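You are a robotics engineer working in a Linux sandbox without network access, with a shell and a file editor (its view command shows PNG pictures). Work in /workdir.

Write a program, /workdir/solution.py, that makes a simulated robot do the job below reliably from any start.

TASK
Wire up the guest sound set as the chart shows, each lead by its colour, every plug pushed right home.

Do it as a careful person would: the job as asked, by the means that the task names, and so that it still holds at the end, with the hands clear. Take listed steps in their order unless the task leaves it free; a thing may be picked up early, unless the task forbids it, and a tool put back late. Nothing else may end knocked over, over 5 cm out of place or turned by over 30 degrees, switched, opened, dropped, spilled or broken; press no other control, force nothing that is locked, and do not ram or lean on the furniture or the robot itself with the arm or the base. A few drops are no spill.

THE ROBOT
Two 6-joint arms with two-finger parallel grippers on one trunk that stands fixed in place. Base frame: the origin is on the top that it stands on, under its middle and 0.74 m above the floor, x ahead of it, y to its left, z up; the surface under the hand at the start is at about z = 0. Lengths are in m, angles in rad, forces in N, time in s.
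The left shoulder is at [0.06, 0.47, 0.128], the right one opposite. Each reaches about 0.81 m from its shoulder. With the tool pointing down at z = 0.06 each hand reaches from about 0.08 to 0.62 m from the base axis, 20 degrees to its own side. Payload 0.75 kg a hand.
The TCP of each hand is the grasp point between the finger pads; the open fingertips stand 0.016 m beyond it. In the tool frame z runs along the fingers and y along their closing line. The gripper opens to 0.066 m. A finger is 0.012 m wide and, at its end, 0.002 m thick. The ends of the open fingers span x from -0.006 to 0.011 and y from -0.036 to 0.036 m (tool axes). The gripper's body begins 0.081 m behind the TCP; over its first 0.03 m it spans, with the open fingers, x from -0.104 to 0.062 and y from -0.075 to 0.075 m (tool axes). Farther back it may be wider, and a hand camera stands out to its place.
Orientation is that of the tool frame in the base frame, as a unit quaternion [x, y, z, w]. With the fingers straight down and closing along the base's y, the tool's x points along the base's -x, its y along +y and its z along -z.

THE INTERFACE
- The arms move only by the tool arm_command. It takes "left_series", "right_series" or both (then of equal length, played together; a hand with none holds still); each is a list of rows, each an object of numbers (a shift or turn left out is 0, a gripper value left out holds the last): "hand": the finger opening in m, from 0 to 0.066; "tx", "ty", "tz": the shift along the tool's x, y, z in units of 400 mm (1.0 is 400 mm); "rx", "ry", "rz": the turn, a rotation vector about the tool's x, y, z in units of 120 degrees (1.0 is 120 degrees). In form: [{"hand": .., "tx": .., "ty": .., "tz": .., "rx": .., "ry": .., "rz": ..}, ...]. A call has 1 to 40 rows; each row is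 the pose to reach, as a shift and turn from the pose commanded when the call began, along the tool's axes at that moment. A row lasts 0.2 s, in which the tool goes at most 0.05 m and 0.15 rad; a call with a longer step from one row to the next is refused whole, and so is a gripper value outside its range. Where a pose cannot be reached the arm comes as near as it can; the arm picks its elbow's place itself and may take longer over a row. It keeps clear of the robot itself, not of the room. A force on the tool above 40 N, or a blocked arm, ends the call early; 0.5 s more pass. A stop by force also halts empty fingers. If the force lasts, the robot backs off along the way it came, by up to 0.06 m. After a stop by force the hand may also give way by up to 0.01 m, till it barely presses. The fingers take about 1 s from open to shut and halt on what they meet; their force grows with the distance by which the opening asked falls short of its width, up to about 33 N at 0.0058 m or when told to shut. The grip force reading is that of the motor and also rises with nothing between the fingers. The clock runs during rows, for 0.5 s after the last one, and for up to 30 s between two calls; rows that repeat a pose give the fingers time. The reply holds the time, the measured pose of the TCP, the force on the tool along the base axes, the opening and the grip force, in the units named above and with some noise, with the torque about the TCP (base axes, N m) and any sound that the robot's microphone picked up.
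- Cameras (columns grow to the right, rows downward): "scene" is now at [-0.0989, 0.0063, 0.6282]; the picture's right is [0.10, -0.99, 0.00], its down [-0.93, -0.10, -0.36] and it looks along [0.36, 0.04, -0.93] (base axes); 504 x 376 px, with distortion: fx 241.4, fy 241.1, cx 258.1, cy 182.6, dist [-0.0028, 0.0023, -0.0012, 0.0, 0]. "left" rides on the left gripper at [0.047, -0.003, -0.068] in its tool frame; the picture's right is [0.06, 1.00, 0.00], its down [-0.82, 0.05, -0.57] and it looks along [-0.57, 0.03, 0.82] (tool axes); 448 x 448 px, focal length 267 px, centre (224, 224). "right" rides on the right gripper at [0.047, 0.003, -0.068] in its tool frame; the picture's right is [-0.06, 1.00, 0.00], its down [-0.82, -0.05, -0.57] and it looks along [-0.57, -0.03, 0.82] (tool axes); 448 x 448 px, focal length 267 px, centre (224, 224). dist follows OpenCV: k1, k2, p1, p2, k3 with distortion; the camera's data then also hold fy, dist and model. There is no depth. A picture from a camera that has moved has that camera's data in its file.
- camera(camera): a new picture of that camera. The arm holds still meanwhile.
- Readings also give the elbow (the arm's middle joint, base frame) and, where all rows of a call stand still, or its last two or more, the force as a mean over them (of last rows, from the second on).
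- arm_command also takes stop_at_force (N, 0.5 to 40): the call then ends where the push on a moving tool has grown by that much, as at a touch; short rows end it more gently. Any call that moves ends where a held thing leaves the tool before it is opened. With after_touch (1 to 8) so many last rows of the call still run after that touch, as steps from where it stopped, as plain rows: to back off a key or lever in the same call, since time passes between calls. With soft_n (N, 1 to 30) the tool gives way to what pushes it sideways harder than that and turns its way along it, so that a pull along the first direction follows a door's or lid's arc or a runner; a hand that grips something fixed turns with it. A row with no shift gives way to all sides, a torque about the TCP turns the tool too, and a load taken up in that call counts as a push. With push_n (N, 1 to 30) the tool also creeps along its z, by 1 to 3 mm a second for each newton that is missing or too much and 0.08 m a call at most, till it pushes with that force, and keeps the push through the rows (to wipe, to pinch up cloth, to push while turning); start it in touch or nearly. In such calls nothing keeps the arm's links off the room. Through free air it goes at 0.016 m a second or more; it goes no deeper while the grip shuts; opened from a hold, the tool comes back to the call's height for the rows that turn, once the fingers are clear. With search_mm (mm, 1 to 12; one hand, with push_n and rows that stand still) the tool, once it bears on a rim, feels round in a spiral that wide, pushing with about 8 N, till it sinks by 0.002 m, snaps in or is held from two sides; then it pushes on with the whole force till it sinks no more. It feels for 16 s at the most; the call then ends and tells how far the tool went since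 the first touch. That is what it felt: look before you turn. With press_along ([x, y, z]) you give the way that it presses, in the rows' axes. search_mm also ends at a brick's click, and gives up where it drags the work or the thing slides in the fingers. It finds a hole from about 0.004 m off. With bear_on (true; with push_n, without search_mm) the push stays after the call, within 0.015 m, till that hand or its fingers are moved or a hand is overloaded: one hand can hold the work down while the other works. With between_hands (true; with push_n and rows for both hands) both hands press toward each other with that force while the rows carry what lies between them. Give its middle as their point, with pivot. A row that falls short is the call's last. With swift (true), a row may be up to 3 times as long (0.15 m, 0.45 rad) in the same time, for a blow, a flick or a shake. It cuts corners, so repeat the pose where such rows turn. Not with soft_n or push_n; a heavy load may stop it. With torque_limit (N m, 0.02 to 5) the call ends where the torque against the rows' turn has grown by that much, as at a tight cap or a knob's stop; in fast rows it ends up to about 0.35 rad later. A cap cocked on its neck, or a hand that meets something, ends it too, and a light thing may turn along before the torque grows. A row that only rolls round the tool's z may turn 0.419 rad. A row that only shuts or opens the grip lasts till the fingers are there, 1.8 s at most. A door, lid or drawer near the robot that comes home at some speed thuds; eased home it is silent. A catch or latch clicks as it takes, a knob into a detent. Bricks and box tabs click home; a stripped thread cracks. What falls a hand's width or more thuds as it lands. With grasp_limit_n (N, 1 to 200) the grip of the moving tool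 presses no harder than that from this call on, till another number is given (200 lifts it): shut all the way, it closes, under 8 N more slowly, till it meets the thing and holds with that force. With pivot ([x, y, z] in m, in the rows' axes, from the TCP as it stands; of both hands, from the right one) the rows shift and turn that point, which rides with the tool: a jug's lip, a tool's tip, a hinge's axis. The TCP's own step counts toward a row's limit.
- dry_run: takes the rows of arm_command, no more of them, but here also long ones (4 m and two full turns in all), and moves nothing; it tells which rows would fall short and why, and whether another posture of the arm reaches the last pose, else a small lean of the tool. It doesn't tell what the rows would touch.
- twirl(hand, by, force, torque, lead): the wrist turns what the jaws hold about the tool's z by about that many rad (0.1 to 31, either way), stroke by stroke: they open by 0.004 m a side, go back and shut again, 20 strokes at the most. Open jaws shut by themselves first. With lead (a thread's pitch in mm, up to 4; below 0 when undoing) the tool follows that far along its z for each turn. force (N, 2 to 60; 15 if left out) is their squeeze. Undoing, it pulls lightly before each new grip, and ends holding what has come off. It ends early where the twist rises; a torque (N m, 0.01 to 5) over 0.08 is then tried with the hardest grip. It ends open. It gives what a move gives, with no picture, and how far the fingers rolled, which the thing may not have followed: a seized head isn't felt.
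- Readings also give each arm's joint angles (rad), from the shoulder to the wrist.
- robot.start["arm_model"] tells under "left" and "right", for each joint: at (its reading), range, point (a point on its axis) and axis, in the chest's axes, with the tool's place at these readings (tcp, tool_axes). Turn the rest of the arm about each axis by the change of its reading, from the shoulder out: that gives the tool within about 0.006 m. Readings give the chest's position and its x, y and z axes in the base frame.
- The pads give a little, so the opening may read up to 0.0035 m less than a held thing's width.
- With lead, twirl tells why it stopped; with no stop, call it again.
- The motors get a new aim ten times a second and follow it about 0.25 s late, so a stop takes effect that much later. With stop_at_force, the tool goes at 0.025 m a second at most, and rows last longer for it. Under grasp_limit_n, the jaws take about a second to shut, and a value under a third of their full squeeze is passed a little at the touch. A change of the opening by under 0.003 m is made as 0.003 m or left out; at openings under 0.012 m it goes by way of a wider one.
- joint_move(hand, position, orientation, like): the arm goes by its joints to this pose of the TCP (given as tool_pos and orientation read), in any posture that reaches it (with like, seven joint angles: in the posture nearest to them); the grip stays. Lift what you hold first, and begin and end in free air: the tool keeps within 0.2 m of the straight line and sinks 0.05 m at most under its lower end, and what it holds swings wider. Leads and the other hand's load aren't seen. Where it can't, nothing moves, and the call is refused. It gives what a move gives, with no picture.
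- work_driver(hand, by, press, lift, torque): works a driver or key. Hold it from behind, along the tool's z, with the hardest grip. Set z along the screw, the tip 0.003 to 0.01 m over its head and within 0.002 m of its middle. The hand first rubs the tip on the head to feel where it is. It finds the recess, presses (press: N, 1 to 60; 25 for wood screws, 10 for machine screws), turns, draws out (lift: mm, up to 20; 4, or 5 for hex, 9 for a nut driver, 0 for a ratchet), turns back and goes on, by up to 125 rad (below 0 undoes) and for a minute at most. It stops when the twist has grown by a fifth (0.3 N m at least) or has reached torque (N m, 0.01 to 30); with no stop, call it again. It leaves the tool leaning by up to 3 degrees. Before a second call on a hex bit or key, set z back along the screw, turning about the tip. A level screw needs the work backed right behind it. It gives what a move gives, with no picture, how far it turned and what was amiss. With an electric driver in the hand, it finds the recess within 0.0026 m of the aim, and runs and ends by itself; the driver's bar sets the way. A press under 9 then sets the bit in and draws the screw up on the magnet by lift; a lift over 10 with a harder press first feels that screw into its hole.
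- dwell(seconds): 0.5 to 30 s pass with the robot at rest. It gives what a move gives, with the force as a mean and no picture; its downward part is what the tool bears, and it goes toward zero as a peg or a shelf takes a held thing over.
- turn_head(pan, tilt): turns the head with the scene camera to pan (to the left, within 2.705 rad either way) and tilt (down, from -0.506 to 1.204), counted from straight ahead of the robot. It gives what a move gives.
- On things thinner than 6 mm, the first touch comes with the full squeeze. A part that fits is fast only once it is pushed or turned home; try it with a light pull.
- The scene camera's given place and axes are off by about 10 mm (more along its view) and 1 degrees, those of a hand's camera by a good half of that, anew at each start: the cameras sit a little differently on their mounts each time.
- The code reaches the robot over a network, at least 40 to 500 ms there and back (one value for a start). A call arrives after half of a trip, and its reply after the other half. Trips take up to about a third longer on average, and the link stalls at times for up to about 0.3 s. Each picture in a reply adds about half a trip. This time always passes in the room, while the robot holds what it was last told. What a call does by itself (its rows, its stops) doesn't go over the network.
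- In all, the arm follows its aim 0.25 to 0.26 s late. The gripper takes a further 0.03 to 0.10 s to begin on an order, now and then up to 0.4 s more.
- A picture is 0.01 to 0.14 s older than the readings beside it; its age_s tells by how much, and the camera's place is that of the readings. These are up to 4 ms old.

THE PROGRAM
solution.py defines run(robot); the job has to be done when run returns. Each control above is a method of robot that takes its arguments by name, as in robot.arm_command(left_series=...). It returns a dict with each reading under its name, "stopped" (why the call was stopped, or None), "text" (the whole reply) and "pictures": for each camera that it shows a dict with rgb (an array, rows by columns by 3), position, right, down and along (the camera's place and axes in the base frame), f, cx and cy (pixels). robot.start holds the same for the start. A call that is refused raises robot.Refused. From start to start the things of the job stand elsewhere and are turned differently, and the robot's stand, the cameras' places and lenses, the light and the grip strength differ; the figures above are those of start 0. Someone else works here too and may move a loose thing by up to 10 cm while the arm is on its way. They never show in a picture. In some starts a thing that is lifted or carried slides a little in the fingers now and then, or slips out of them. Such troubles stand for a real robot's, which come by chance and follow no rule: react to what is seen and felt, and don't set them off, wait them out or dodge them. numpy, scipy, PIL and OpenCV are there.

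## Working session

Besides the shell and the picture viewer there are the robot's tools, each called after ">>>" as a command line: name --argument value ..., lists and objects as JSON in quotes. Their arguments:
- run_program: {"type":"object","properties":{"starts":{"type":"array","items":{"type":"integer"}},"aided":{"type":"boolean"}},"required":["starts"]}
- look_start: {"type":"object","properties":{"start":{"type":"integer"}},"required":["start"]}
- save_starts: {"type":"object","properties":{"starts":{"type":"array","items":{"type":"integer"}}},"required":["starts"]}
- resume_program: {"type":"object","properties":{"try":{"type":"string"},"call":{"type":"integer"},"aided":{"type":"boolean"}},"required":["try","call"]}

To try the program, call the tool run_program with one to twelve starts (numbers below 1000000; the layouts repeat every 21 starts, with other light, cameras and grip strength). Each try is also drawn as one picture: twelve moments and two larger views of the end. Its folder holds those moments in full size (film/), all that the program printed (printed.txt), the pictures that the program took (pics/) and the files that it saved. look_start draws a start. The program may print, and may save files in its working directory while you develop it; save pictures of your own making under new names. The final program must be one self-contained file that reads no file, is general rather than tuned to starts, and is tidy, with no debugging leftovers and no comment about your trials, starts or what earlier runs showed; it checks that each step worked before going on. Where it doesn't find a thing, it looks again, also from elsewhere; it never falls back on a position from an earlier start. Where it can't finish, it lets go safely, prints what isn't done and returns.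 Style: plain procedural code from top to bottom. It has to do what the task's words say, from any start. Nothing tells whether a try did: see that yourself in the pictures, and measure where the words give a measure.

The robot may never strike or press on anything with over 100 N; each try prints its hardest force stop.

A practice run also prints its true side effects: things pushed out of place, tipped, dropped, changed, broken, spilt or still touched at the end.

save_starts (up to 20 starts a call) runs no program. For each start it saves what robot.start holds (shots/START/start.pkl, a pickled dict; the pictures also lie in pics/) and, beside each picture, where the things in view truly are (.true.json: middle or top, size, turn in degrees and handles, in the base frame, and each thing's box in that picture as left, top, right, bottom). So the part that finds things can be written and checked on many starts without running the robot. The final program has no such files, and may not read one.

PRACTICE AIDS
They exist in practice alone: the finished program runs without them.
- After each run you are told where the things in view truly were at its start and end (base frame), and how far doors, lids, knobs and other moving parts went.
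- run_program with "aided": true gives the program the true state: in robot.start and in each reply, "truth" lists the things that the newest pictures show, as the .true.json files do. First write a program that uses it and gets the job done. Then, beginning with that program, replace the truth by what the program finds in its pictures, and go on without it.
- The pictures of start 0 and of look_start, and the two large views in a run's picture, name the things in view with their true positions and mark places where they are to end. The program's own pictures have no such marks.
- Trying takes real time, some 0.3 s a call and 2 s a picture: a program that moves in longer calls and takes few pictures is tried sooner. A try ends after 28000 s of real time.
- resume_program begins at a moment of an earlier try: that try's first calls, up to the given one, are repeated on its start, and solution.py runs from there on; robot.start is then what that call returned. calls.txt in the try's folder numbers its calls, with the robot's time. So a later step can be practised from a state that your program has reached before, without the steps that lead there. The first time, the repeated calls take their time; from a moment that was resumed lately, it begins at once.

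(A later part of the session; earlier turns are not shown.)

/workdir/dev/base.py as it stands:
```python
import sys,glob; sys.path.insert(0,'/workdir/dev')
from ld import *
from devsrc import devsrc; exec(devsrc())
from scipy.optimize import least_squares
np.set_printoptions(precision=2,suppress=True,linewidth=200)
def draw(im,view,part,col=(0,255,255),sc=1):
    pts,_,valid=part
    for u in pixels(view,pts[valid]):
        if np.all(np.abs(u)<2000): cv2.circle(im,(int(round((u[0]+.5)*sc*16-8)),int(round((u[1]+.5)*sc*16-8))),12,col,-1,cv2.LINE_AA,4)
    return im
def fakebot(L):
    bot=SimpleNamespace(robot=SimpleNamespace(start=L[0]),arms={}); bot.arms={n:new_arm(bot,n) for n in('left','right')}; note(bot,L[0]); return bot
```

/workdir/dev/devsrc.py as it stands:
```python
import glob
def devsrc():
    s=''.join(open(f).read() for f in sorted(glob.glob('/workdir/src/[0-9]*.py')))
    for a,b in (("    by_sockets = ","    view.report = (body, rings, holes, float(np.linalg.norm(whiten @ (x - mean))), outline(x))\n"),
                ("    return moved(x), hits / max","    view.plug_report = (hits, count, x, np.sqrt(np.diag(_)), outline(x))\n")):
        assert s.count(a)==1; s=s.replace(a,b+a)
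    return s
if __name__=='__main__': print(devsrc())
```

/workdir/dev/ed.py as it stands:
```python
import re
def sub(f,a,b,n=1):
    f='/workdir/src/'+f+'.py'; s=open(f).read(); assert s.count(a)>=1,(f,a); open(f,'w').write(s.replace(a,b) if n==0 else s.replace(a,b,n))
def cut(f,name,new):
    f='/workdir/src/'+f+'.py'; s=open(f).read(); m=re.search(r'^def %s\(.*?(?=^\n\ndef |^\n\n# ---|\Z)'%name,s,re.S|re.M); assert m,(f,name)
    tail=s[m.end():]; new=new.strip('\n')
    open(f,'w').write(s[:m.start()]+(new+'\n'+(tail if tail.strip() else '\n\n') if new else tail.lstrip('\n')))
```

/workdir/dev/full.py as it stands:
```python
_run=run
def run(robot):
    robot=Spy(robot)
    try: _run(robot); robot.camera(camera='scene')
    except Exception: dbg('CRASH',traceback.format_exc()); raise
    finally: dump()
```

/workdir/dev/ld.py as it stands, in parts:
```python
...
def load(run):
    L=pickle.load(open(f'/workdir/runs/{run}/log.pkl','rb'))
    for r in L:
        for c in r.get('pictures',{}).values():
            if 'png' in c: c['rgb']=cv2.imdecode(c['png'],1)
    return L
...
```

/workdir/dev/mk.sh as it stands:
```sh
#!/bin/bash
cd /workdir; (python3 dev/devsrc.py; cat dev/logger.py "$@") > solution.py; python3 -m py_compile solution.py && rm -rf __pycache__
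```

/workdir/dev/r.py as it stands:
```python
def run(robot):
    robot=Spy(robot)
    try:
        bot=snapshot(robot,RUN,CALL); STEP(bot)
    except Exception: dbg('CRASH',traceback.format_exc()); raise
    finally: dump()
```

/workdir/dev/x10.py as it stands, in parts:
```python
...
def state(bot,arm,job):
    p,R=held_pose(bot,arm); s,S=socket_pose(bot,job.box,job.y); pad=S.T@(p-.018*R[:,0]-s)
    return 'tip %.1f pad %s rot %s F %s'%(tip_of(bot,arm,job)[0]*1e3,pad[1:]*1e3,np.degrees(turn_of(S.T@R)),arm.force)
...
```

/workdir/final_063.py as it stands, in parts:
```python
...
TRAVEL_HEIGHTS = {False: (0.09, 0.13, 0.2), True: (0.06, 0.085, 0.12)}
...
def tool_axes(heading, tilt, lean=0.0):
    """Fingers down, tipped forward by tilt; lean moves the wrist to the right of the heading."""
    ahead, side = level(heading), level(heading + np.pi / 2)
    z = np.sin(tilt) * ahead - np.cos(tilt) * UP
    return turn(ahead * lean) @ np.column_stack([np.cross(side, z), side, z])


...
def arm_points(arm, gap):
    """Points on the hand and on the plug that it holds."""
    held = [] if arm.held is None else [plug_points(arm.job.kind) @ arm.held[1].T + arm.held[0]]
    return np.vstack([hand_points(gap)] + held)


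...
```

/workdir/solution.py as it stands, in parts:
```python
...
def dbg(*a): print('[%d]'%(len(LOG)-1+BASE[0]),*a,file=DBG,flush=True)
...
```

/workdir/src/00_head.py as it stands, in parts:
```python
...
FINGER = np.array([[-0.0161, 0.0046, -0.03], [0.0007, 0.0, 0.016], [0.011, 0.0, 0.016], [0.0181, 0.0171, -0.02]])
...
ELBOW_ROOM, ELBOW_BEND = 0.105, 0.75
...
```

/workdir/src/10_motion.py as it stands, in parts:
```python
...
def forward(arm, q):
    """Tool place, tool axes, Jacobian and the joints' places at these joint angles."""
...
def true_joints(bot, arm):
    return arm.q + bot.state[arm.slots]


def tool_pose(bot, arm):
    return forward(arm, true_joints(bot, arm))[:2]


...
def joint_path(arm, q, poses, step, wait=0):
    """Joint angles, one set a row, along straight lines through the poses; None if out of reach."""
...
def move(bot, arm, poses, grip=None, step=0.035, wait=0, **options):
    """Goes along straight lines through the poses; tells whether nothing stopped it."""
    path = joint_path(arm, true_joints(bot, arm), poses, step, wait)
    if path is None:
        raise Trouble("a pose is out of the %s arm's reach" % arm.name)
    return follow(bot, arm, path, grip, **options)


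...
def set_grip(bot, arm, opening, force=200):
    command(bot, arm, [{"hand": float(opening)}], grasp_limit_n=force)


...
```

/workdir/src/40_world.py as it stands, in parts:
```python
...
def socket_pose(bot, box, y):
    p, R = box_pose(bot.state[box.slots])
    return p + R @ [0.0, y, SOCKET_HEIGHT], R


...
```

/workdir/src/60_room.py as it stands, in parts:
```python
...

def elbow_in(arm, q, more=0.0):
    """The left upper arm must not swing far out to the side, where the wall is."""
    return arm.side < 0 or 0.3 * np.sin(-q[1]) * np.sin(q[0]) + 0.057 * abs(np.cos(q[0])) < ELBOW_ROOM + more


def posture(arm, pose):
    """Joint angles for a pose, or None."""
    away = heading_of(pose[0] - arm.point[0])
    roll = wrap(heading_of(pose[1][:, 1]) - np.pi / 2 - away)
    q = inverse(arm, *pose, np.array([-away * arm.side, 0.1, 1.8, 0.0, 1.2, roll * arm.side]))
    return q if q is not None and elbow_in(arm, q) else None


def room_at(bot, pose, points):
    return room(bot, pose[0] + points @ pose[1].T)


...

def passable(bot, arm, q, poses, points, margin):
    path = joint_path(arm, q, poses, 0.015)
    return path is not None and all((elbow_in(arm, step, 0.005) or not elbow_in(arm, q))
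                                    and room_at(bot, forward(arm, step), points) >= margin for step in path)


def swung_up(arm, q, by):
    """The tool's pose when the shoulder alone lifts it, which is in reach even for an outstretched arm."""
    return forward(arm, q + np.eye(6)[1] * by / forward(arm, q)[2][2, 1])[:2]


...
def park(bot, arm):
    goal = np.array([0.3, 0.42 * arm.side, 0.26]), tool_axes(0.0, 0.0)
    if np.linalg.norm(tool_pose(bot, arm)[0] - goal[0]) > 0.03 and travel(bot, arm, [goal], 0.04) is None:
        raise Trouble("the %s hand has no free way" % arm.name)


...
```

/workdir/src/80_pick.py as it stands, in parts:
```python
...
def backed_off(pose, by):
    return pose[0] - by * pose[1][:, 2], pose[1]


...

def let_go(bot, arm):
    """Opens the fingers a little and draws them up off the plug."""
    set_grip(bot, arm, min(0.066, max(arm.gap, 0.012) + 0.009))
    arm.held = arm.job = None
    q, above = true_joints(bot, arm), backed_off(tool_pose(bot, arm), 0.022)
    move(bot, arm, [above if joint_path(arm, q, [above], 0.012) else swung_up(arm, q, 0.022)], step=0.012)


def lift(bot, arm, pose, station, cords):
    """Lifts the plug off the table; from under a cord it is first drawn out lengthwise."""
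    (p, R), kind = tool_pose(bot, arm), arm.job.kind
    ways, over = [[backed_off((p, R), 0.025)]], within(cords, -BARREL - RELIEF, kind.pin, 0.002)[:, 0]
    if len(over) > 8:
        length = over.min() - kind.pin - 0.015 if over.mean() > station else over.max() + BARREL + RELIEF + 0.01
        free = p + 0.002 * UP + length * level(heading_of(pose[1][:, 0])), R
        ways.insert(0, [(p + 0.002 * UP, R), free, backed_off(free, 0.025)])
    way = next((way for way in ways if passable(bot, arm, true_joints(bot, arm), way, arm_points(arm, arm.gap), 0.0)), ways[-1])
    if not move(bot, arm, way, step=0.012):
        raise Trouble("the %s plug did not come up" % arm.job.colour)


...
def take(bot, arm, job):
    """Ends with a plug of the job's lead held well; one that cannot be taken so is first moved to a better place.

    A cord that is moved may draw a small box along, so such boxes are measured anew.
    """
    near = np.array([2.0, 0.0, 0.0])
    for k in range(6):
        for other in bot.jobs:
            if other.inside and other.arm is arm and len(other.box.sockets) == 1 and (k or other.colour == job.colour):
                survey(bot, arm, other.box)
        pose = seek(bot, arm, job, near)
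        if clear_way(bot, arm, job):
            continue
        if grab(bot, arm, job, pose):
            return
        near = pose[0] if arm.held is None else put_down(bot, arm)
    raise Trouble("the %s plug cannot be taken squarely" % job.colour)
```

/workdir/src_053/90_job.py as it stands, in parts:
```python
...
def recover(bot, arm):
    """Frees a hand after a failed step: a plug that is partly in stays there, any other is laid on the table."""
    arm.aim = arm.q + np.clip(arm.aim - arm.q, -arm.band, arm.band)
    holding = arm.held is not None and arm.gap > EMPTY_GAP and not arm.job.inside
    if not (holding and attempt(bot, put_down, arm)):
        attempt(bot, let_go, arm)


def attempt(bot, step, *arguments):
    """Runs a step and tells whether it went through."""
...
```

View /workdir/view/m.png

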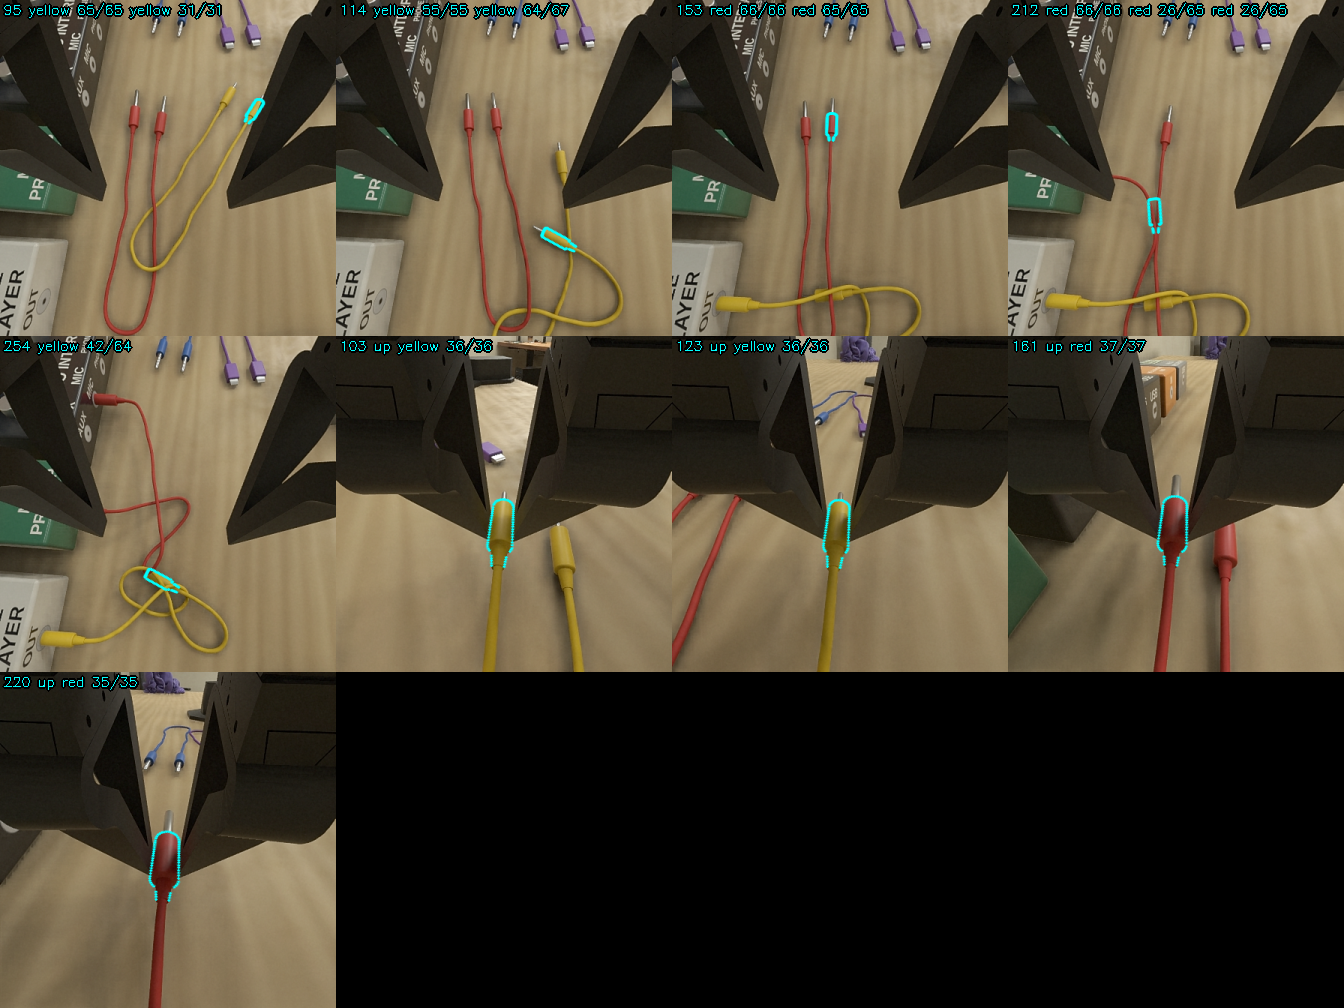

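```bash
cd /workdir; grep -l "leant on" runs/0[3-6]*/dbg.txt | while read f; do echo $f $(grep -c "leant on" $f) $(grep "leant on" $f | head -1 | cut -c1-80); done; python3 - <<'EOF'
exec(open('/workdir/dev/base.py').read())
L={r.get('n'):r for r in load('063_start980005')}
for n in (284,314,316,319):
    b=L[n]['bot']; a=b.arms['left']; q=true_joints(b,a)
    print(n,'%.4f'%(0.3*np.sin(-q[1])*np.sin(q[0])+0.057*abs(np.cos(q[0]))),elbow_in(a,q),b.state[:6]*57.3)
EOF
python3 - <<'EOF'
exec(open('/workdir/dev/ed.py').read())
cut('60_room','elbow_in','''
def elbow_out(arm, q):
    """How far the left upper arm swings out to the side, where the wall is."""
    return 0.0 if arm.side < 0 else 0.3 * np.sin(-q[1]) * np.sin(q[0]) + 0.057 * abs(np.cos(q[0]))
''')
sub('60_room','q is not None and elbow_in(arm, q) else None','q is not None and elbow_out(arm, q) < ELBOW_ROOM else None')
cut('60_room','passable','''
def passable(bot, arm, q, poses, points, margin):
    path, widest = joint_path(arm, q, poses, 0.015), max(ELBOW_ROOM + 0.005, elbow_out(arm, q) + 0.001)
    return path is not None and all(elbow_out(arm, step) < widest and room_at(bot, forward(arm, step), points) >= margin
                                    for step in path)
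''')
sub('80_pick','''    near = np.array([2.0, 0.0, 0.0])
''','''    near = job.laid[-1] if job.laid else socket_pose(bot, job.box, job.y)[0] + [0.4, 0.0, 0.0]
''')
sub('80_pick','''    A cord that is moved may draw a small box along, so such boxes are measured anew.''','''    It keeps to the end of the lead that it has begun with, lest the cord come to lie in loops. A cord that is moved
    may draw a small box along, so such boxes are measured anew.''')
EOF
grep -n "elbow_in" src/*.py dev/*.py | head; cat dev/t_slide.py | head -5; cat src/57_chart.py | tail -25
```

```text
runs/063_start980005/dbg.txt 25 [318] TEXT the left upper arm leant on something, up to 40 N
284 0.0927 True [ 0.5  -0.37  0.76  1.91 -0.99 -6.75]
314 0.0942 True [ 0.6  -0.14  0.51  2.17 -0.87 -6.42]
316 0.0942 True [ 0.6  -0.14  0.51  2.17 -0.87 -6.42]
319 0.1202 False [ 0.6  -0.14  0.51  2.17 -0.87 -6.42]
import re,sys,glob,numpy as np
for f in sorted(sum([glob.glob('/workdir/runs/%s*/dbg.txt'%a) for a in sys.argv[1:]],[])):
    prev=None;out=[]
    for l in open(f):
        m=re.search(r'st (\S+) dep (\S+) tilt (\S+)',l)
    """One job for each plug. On each side the small boxes come first, from the outside in, and then the interface's
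    sockets, from the middle out, so that no cord is wound round another."""
    sockets = [(box, *socket) for box in bot.boxes.values() for socket in box.sockets]
    places = [socket_pose(bot, box, y)[0][1] - bot.state[bot.boxes["audio interface"].slots][1] for box, _, y, _ in sockets]
    for pan, tilt in HEAD_POSES:
        bot.robot.turn_head(pan=pan, tilt=tilt)
        leads = {colour: [] for colour in COLOURS}
        for k, line in enumerate(chart_lines(bot, scene_view(bot)) or []):
            leads[min(COLOURS, key=lambda colour: abs(wrap(heading_of(line) - COLOURS[colour].ink)))].append(k)
        if all(len(ends) == 2 and sockets[ends[0]][3] == sockets[ends[1]][3] for ends in leads.values()):
            break
    else:
        raise Trouble("the chart cannot be read")
    jobs = []
    for colour, ends in leads.items():
        side = places[ends[0]] + places[ends[1]]
        for k in ends:
            box, label, y, kind = sockets[k]
            order = (side < 0, len(box.sockets), abs(y), -abs(places[k]))
            jobs.append(SimpleNamespace(colour=colour, box=box, label=label, y=y, kind=KINDS[kind], order=order,
                                        arm=bot.arms["left" if side > 0 else "right"],
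                                        slack=0.0, laid=[], failed=[], shoves=0, cleared=False, inside=False, home=False))
    return sorted(jobs, key=lambda job: job.order)
```

```bash
cd /workdir; cat > dev/t_elbow.py <<'EOF'
exec(open('/workdir/dev/base.py').read())
old={}; exec(open('/workdir/final_063.py').read(),old)
L={r.get('n'):r for r in load('063_start980005')}
for n in (316,319):
    b=L[n]['bot']; a=b.arms['left']; goal=np.array([0.3,0.42,0.26]),tool_axes(0.0,0.0)
    for name,f in (('old',old['find_route']),('new',find_route)):
        route=f(b,a,goal,arm_points(a,0.04),TRAVEL_HEIGHTS[False])
        if route is None: print(n,name,None); continue
        q=true_joints(b,a); out=[]
        for pose in route:
            path=joint_path(a,q,[pose],0.015); q=path[-1]; out.append('%s max %.4f end %.4f'%(np.round(pose[0],2),max(elbow_out(a,s) for s in path),elbow_out(a,q)))
        print(n,name,*out,sep=' | ')
EOF
python3 -W ignore dev/t_elbow.py
```

```text
316 | old | [0.16 0.25 0.09] max 0.0950 end 0.0768 | [0.23 0.25 0.09] max 0.0717 end 0.0505 | [0.3  0.42 0.26] max 0.0959 end 0.0780 | [0.3  0.42 0.26] max 0.0780 end 0.0780
316 | new | [0.16 0.25 0.09] max 0.0950 end 0.0768 | [0.23 0.25 0.09] max 0.0717 end 0.0505 | [0.3  0.42 0.26] max 0.0959 end 0.0780 | [0.3  0.42 0.26] max 0.0780 end 0.0780
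319 | old | [0.16 0.26 0.09] max 0.1202 end 0.1202 | [0.3  0.42 0.26] max 0.1546 end 0.0780 | [0.3  0.42 0.26] max 0.0780 end 0.0780
319 | new | [0.16 0.26 0.09] max 0.1202 end 0.1202 | [0.23 0.25 0.09] max 0.1125 end 0.0694 | [0.3  0.42 0.26] max 0.1052 end 0.0780 | [0.3  0.42 0.26] max 0.0780 end 0.0780
```

```bash
cd /workdir; sed -i 's/for n in (316,319):/for n in (317,320):/; s/^    b=L\[n\]\[.bot.\]; a=b.arms\[.left.\];/    b=L[n]["bot"]; a=b.arms["left"]; print("now %.4f"%elbow_out(a,true_joints(b,a)));/' dev/t_elbow.py; python3 -W ignore dev/t_elbow.py
```

```text
now 0.1118
317 | old | [0.16 0.25 0.09] max 0.1170 end 0.1170 | [0.3  0.42 0.26] max 0.1560 end 0.0780 | [0.3  0.42 0.26] max 0.0780 end 0.0780
317 | new | [0.16 0.25 0.09] max 0.1082 end 0.0803 | [0.23 0.25 0.09] max 0.0747 end 0.0515 | [0.3  0.42 0.26] max 0.0965 end 0.0780 | [0.3  0.42 0.26] max 0.0780 end 0.0780
now 0.1202
320 | old | [0.16 0.26 0.09] max 0.1202 end 0.1202 | [0.3  0.42 0.26] max 0.1546 end 0.0780 | [0.3  0.42 0.26] max 0.0780 end 0.0780
320 | new | [0.16 0.26 0.09] max 0.1202 end 0.1202 | [0.23 0.25 0.09] max 0.1125 end 0.0694 | [0.3  0.42 0.26] max 0.1052 end 0.0780 | [0.3  0.42 0.26] max 0.0780 end 0.0780
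```

```bash
cd /workdir; python3 - <<'EOF'
exec(open('/workdir/dev/ed.py').read())
cut('80_pick','let_go','''
def let_go(bot, arm):
    """Opens the fingers a little and draws them up off the plug."""
    set_grip(bot, arm, min(0.066, max(arm.gap, 0.012) + 0.009))
    arm.held = arm.job = None
    q = true_joints(bot, arm)
    for above in (backed_off(tool_pose(bot, arm), 0.022), swung_up(arm, q, 0.022)):
        if passable(bot, arm, q, [above], FINGER, -np.inf):
            move(bot, arm, [above], step=0.012)
            return
''')
EOF
cat > dev/r_knot.py <<'EOF'
RUN,CALL='063_start980005',248
def STEP(bot):
    for _ in range(3):
      for job in bot.jobs:
        if job.arm.name=='left':
            for _ in range(3):
                if not attempt(bot,connect,job): recover(bot,job.arm)
                elif job.home: break
      park(bot,bot.arms['left'])
      if all(j.home for j in bot.jobs if j.arm.name=='left'): break
EOF
dev/mk.sh dev/r.py dev/r_knot.py
```

```text
(no output)
```

>>> resume_program --try "063_start980005" --call 248

```text
start 980005: the program ran to its end; ended at 594 s after 169 calls; force stops 0; side effects: none; picture: runs/064_start980005/film.png
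truly, at the start (base frame, m): yellow lead middle [0.19, 0.209, 0.004]; yellow plug middle [0.102, 0.095, 0.006], turned 150.0 degrees; yellow plug middle [0.138, 0.075, 0.006], turned 152.0 degrees; red lead middle [0.253, 0.261, 0.004]; red plug middle [0.232, 0.115, 0.007], turned 175.0 degrees; red plug middle [0.27, 0.107, 0.007], turned -180.0 degrees; blue lead middle [0.211, -0.218, 0.003]; blue plug middle [0.21, -0.067, 0.007], turned -8.0 degrees; blue plug middle [0.252, -0.072, 0.007], turned -7.0 degrees; purple lead middle [0.14, -0.178, 0.003]; purple plug middle [0.095, -0.044, 0.006], turned 10.0 degrees; purple plug middle [0.136, -0.037, 0.006], turned 10.0 degrees; headphone amp middle [0.376, -0.173, 0.037], turned -89.0 degrees; audio interface middle [0.355, 0.018, 0.039], turned -84.0 degrees; field recorder middle [0.368, -0.296, 0.031], turned -99.0 degrees; mic preamp middle [0.358, 0.21, 0.037], turned -97.0 degrees
truly, at the end (base frame, m): yellow lead middle [0.231, 0.211, 0.016]; yellow plug middle [0.3, 0.305, 0.03], turned -73.0 degrees; yellow plug middle [0.318, 0.105, 0.03], turned -90.0 degrees; red lead middle [0.223, 0.168, 0.015]; red plug middle [0.326, 0.05, 0.03], turned -90.0 degrees; red plug middle [0.326, 0.207, 0.03], turned -90.0 degrees; blue lead middle [0.211, -0.218, 0.003]; blue plug middle [0.21, -0.067, 0.007], turned -8.0 degrees; blue plug middle [0.252, -0.072, 0.007], turned -7.0 degrees; purple lead middle [0.14, -0.178, 0.003]; purple plug middle [0.095, -0.044, 0.006], turned 10.0 degrees; purple plug middle [0.136, -0.037, 0.006], turned 10.0 degrees; jingle player middle [0.36, 0.323, 0.032], turned -73.0 degrees; field recorder middle [0.381, -0.3, 0.031], turned -90.0 degrees; mic preamp middle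 [0.381, 0.207, 0.037], turned -90.0 degrees; headphone amp middle [0.381, -0.173, 0.037], turned -90.0 degrees
```

```bash
cd /workdir; grep -v "push [0-9]* \|watch tip\|back \[\|relaxed\|find\|lying\|settled" runs/064_start980005/dbg.txt | cut -c1-120 | tail -62; python3 dev/show.py 064_start980005 5 0.55 $(grep "SEEK\|HELD" runs/064_start980005/dbg.txt | awk -F'[][]' '{print $2}')
```

```text
[262]   grasp MOVE st -5 gap 18 tilt 15 lean 0 floor 0.3 turn 0 cords 1097
[267]   closed st -2.5 dep 2.5 tilt 16.2 yaw -0.0 roll 0.0 gap 14.6
[269]   HELD PINCH let go False
[271] see_box jingle player True ((56, 56), (5, 18), (0, 0)) 0.4 [325.3 329.9  -0.3]
[273] see_box mic preamp True ((59, 71), (15, 15), (0, 0)) 1.2 [323.8 201.8  -1.1]
[275] SEEK yellow audio interface [238.5 274.5   5.6] h-23 p-1
[275]   grasp firm st -19 gap 26 tilt 8 lean 0 floor 0.3 turn 0 cords 0
[277]   grasp MOVE st -23 gap 22 tilt 3 lean 0 floor 4.7 turn 0 cords 1592
[283]   closed st -22.8 dep 1.0 tilt 5.1 yaw -0.0 roll 0.0 gap 14.3
[285]   HELD PINCH let go False
[287] see_box jingle player True ((54, 56), (8, 18), (0, 0)) 0.6 [325.2 330.   -0.4]
[289] see_box mic preamp True ((53, 61), (14, 14), (0, 0)) 1.3 [323.8 201.6  -1. ]
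[291] SEEK yellow audio interface [229.9 269.5   5.1] h-36 p-0
[291]   grasp firm st -15 gap 26 tilt 8 lean 0 floor 0.3 turn 0 cords 0
[293]   grasp MOVE st -15 gap 18 tilt 8 lean 0 floor 0.3 turn 0 cords 1214
[295] TROUBLE in grab no loose yellow plug lies where one was seen
[295] RECOVER no loose yellow plug lies where one was seen
[297] CONNECT yellow audio interface
[299] see_box audio interface True ((54, 68), (33, 33), (12, 12)) 0.7 [320.7  13.6  -0.4]
[299] INSPECT yellow audio interface False out 3.2 (4, 66) [] []
[301] see_box jingle player True ((54, 54), (8, 17), (0, 0)) 0.8 [325.1 330.   -0.4]
[303] SEEK yellow audio interface [222.2 264.1   3.8] h-49 p-1
[303]   grasp firm st -15 gap 26 tilt 8 lean 0 floor 0.3 turn 0 cords 0
[305]   grasp MOVE st -15 gap 26 tilt 3 lean 0 floor 4.7 turn 0 cords 1132
[310]   closed st -13.7 dep -0.2 tilt 2.7 yaw -0.0 roll 0.0 gap 14.6
[312]   HELD st -13.7 dep -0.2 tilt 2.7 yaw -0.0 roll 0.0 gap 14.0 False
[316] PUT DOWN [200.6 240.8   6.8]
[318] see_box jingle player False ((19, 55), (4, 18), (0, 0)) 4.2 [325.1 330.   -0.4]
[320] see_box jingle player True ((62, 63), (4, 14), (0, 0)) 5.2 [307.7 305.3  14.9]
[322] see_box mic preamp True ((63, 71), (15, 15), (0, 0)) 0.5 [323.8 201.6  -1. ]
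[324] SEEK yellow audio interface [184.3 235.8   5.7] h-75 p-2
[324]   grasp firm st -19 gap 26 tilt 8 lean 0 floor 0.3 turn 0 cords 0
[326]   grasp MOVE st -19 gap 26 tilt 3 lean 0 floor 4.7 turn 0 cords 502
[331]   closed st -18.5 dep 0.9 tilt 2.8 yaw 0.0 roll 0.0 gap 13.7
[333]   HELD PINCH let go False
[336] see_box jingle player True ((54, 54), (11, 18), (0, 0)) 1.3 [306.9 304.6  15.1]
[338] see_box mic preamp True ((67, 71), (15, 15), (0, 0)) 0.6 [323.8 201.6  -1.1]
[340] SEEK yellow audio interface [185.1 234.3   3.2] h-74 p-3
[340]   grasp MOVE st -10 gap 26 tilt 8 lean 0 floor 0.3 turn 0 cords 0
[342]   grasp MOVE st -10 gap 26 tilt 3 lean 0 floor 4.7 turn 0 cords 509
[347]   closed st -10.5 dep 1.2 tilt 6.5 yaw -0.0 roll 0.0 gap 11.2
[349]   HELD st -10.5 dep 1.2 tilt 6.5 yaw -0.0 roll 0.0 gap 11.2 False
[353] PUT DOWN [163.9 160.5   7.6]
[356] see_box jingle player True ((54, 56), (9, 18), (0, 0)) 0.7 [306.7 303.9  15.2]
[358] see_box mic preamp True ((65, 71), (15, 15), (0, 0)) 0.8 [323.8 201.5  -1.2]
[360] SEEK yellow audio interface [174.8 188.1   1.7] h-86 p-2
[360]   grasp firm st -19 gap 26 tilt 15 lean 0 floor 0.3 turn 0 cords 0
[362]   grasp MOVE st -19 gap 26 tilt 3 lean 0 floor 4.7 turn 0 cords 948
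[367]   closed st -18.5 dep 1.1 tilt 8.1 yaw -0.0 roll 0.0 gap 11.2
[369]   HELD st -18.5 dep 1.1 tilt 8.1 yaw -0.0 roll 0.0 gap 11.2 False
[373] PUT DOWN [193.2  88.1   7.8]
[376] see_box jingle player True ((56, 57), (9, 18), (0, 0)) 0.8 [306.7 303.4  15.2]
[378] see_box mic preamp True ((66, 71), (15, 15), (0, 0)) 0.7 [323.9 201.5  -1.2]
[380] SEEK yellow audio interface [197.3  88.5   4.4] h-67 p-1
[380]   grasp firm st -19 gap 26 tilt 15 lean 0 floor 0.3 turn 0 cords 0
[382]   grasp firm st -19 gap 26 tilt 15 lean 0 floor 0.3 turn 0 cords 5
[387]   closed st -17.9 dep 2.7 tilt 12.0 yaw 0.0 roll 0.0 gap 10.6
[389]   HELD st -16.3 dep 4.2 tilt 12.9 yaw 0.2 roll 0.0 gap 10.6 True
[411] HEARD snap
[412]   THRUST True
[416] see_box audio interface True ((56, 67), (30, 30), (0, 0)) 1.1 [320.9  13.6  -0.7]
[416] INSPECT yellow audio interface True out -0.6 (66, 66) [] []
```

View /workdir/view/m.png

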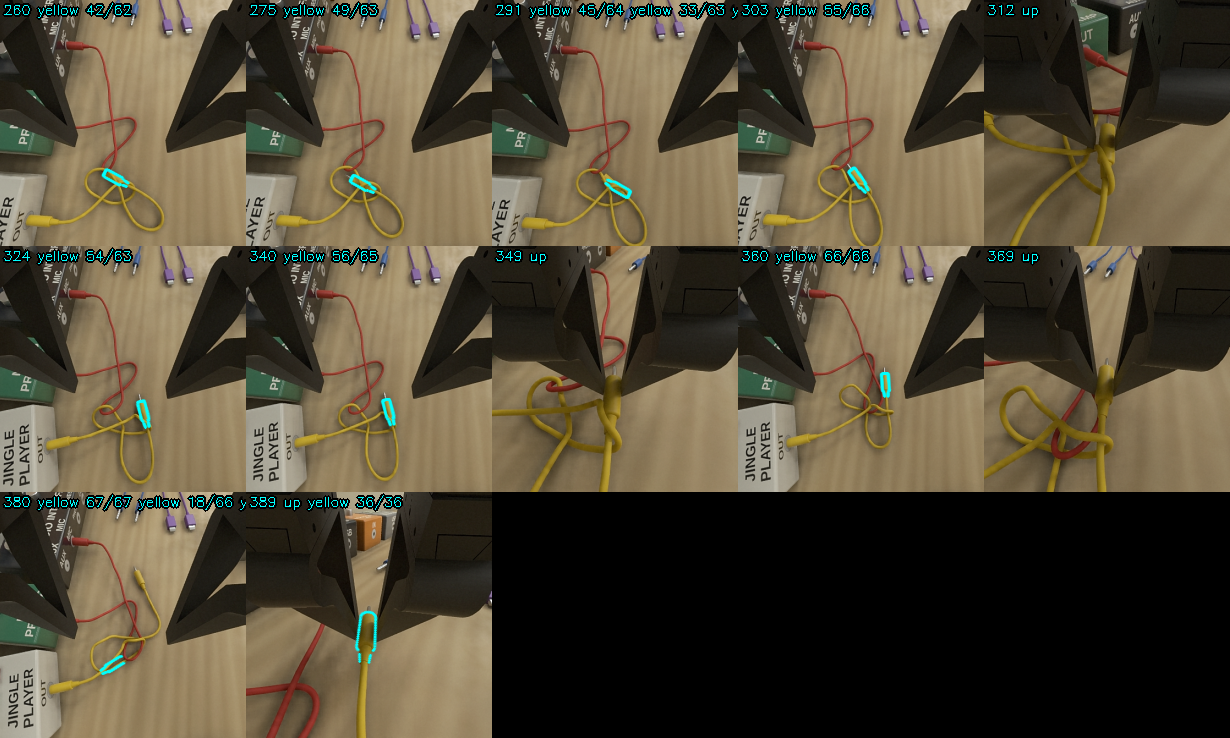

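```bash
cd /workdir; sed -i "s/980005',248/980005',110/" dev/r_knot.py; dev/mk.sh dev/r.py dev/r_knot.py
```

```text
(no output)
```

>>> resume_program --try "063_start980005" --call 110

```text
start 980005: the program ran to its end; ended at 373 s after 172 calls; force stops 0; side effects: none; picture: runs/065_start980005/film.png
truly, at the start (base frame, m): yellow lead middle [0.19, 0.209, 0.004]; yellow plug middle [0.102, 0.095, 0.006], turned 150.0 degrees; yellow plug middle [0.138, 0.075, 0.006], turned 152.0 degrees; red lead middle [0.253, 0.261, 0.004]; red plug middle [0.232, 0.115, 0.007], turned 175.0 degrees; red plug middle [0.27, 0.107, 0.007], turned -180.0 degrees; blue lead middle [0.211, -0.218, 0.003]; blue plug middle [0.21, -0.067, 0.007], turned -8.0 degrees; blue plug middle [0.252, -0.072, 0.007], turned -7.0 degrees; purple lead middle [0.14, -0.178, 0.003]; purple plug middle [0.095, -0.044, 0.006], turned 10.0 degrees; purple plug middle [0.136, -0.037, 0.006], turned 10.0 degrees; headphone amp middle [0.376, -0.173, 0.037], turned -89.0 degrees; audio interface middle [0.355, 0.018, 0.039], turned -84.0 degrees; field recorder middle [0.368, -0.296, 0.031], turned -99.0 degrees; mic preamp middle [0.358, 0.21, 0.037], turned -97.0 degrees
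truly, at the end (base frame, m): yellow lead middle [0.223, 0.227, 0.023]; yellow plug middle [0.318, 0.105, 0.03], turned -91.0 degrees; yellow plug middle [0.318, 0.336, 0.03], turned -89.0 degrees; red lead middle [0.235, 0.179, 0.019]; red plug middle [0.326, 0.05, 0.03], turned -91.0 degrees; red plug middle [0.326, 0.207, 0.03], turned -90.0 degrees; blue lead middle [0.211, -0.218, 0.003]; blue plug middle [0.21, -0.067, 0.007], turned -8.0 degrees; blue plug middle [0.252, -0.072, 0.007], turned -7.0 degrees; purple lead middle [0.14, -0.178, 0.003]; purple plug middle [0.095, -0.044, 0.006], turned 10.0 degrees; purple plug middle [0.136, -0.037, 0.006], turned 10.0 degrees; jingle player middle [0.381, 0.336, 0.032], turned -90.0 degrees; field recorder middle [0.381, -0.3, 0.031], turned -90.0 degrees; mic preamp middle [0.381, 0.207, 0.037], turned -90.0 degrees; headphone amp middle [0.381, -0.173, 0.037], turned -90.0 degrees
```

```bash
cd /workdir; grep "SEEK\|HELD\|PUT\|TROUBLE\|INSPECT\|STOP" runs/065_start980005/dbg.txt | cut -c1-110; for d in runs/063_*; do [ $d != runs/063_start980005 ] && echo == $d puts $(grep -c PUT $d/dbg.txt) pinch $(grep -c PINCH $d/dbg.txt) && grep -E "TROUBLE|SHOVE|STOP|NO ROUTE|THRUST F|REFUSED|CRASH|THREAD" $d/dbg.txt | cut -c1-110 | grep -v "hand on something"; done
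```

```text
[112] INSPECT yellow jingle player False out 3.1 (3, 65) [] []
[114] SEEK yellow jingle player [163.1 260.2   2.6] h-25 p-2
[124]   HELD st -17.7 dep 3.3 tilt 15.4 yaw -0.3 roll 0.0 gap 10.4 True
[151] INSPECT yellow jingle player True out -0.9 (66, 66) [] []
[153] INSPECT red mic preamp False out 15.0 (0, 65) [] []
[155] SEEK red mic preamp [271.2 101.6   5.7] h-80 p-2
[163]   HELD st -17.5 dep 5.6 tilt 13.4 yaw 0.7 roll 0.0 gap 12.3 True
[196] INSPECT red mic preamp True out -0.4 (64, 64) [] []
[198] INSPECT red audio interface False out 12.2 (5, 65) [] []
[202] SEEK red audio interface [229.6 121.4   4.5] h-84 p-2
[210]   HELD st -18.6 dep 5.1 tilt 13.2 yaw 1.0 roll -0.0 gap 12.6 True
[241] INSPECT red audio interface True out -0.5 (64, 64) [] []
[243] INSPECT yellow audio interface False out 10.6 (6, 66) [] []
[247] SEEK yellow audio interface [128.8  72.8   5.2] h-75 p-1
[256]   HELD st -18.3 dep 4.2 tilt 13.6 yaw 0.9 roll 0.0 gap 10.6 True
[281] INSPECT yellow audio interface True out -0.6 (65, 65) [] []
== runs/063_start980001 puts 1 pinch 0
== runs/063_start980002 puts 2 pinch 0
[174]   THRUST False
[185]   THRUST False
[246]   THRUST False
[468] TROUBLE in steer the purple plug has slid in the fingers
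== runs/063_start980003 puts 1 pinch 0
[385]   THRUST False
== runs/063_start980004 puts 1 pinch 0
[397] TROUBLE in steer the blue plug does not come onto its socket
== runs/063_start980006 puts 0 pinch 0
== runs/063_start980007 puts 1 pinch 0
[474]   THRUST False
== runs/063_start980008 puts 4 pinch 0
[163] TROUBLE in steer the red plug has slid in the fingers
[292] TROUBLE in connect the audio interface has been moved
== runs/063_start980009 puts 0 pinch 0
[385]   THRUST False
== runs/063_start980010 puts 0 pinch 0
[435]   THRUST False
== runs/063_start980011 puts 0 pinch 0
== runs/063_start980012 puts 1 pinch 0
```

```bash
cd /workdir; cat src/[0-9]*.py > solution.py; python3 dev/lint.py; cp solution.py final_066.py; dev/mk.sh dev/full.py; cat > dev/story.sh <<'EOF'
#!/bin/bash
cd /workdir; for d in runs/$1_*; do echo == $d $(head -c 200 $d/printed.txt) puts $(grep -c PUT $d/dbg.txt) pinch $(grep -c PINCH $d/dbg.txt) thrustF $(grep -c "THRUST F" $d/dbg.txt); grep -E "TROUBLE|SHOVE|STOP|NO ROUTE|REFUSED|CRASH|THREAD|leant" $d/dbg.txt | cut -c1-110 | grep -v "hand on something" | head -8; done
EOF
awk -F'[][]' '$2>=283 && $2<=312' runs/063_start980008/dbg.txt | grep -v "push [0-9]\|find\|lying" | cut -c1-200 | head -24
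```

```text
unused top ['run']
attrs never read {None}
lines 1647 longest 129 over130 0
[284]   grasp firm st -19 gap 26 tilt 15 lean 0 floor 0.3 turn 0 cords 0
[287]   settled [-0.5 -1.   0. ] [1.  0.4 2.8]
[288]   closed st -17.7 dep 4.4 tilt 12.8 yaw 0.0 roll 0.0 gap 10.5
[290]   HELD st -16.1 dep 5.0 tilt 14.6 yaw -0.5 roll -0.0 gap 10.5 True
[292] see_box audio interface False ((4, 17), (10, 23), (2, 17)) 2.6 [328.2   8.4  -0.4]
[292]   watch tip [-16.  -22.    0.7] [-1.3 -1.   6.5] st -16.2 dep 5.1 tilt 13.8 yaw -0.7 roll 0.0 gap 10.5 (35, 35) ((13, 18), (16, 16), (3, 3)) F [ 0.6 -1.7  2.6]
[292] TROUBLE in connect the audio interface has been moved
[292] RECOVER the audio interface has been moved
[297] PUT DOWN [255.4  13.9   6.8]
[297] CONNECT yellow audio interface
[299] see_box audio interface True ((55, 69), (59, 59), (24, 24)) 1.1 [315.7  28.8  -7.1]
[299] INSPECT yellow audio interface False out 3.3 (3, 66) [] []
[299] SEAT audio interface
[309]     back [-0.5  0.7  1.9] [ 0. -1. -2. -1.  3. -2.]
[309]   relaxed [-0.5  0.7  1.9] [ 0. -1. -2. -1.  3. -2.] [311.8  11.   63.8]
[312] see_box audio interface True ((63, 72), (44, 44), (12, 12)) 1.5 [318.3  21.1  -3.7]
```

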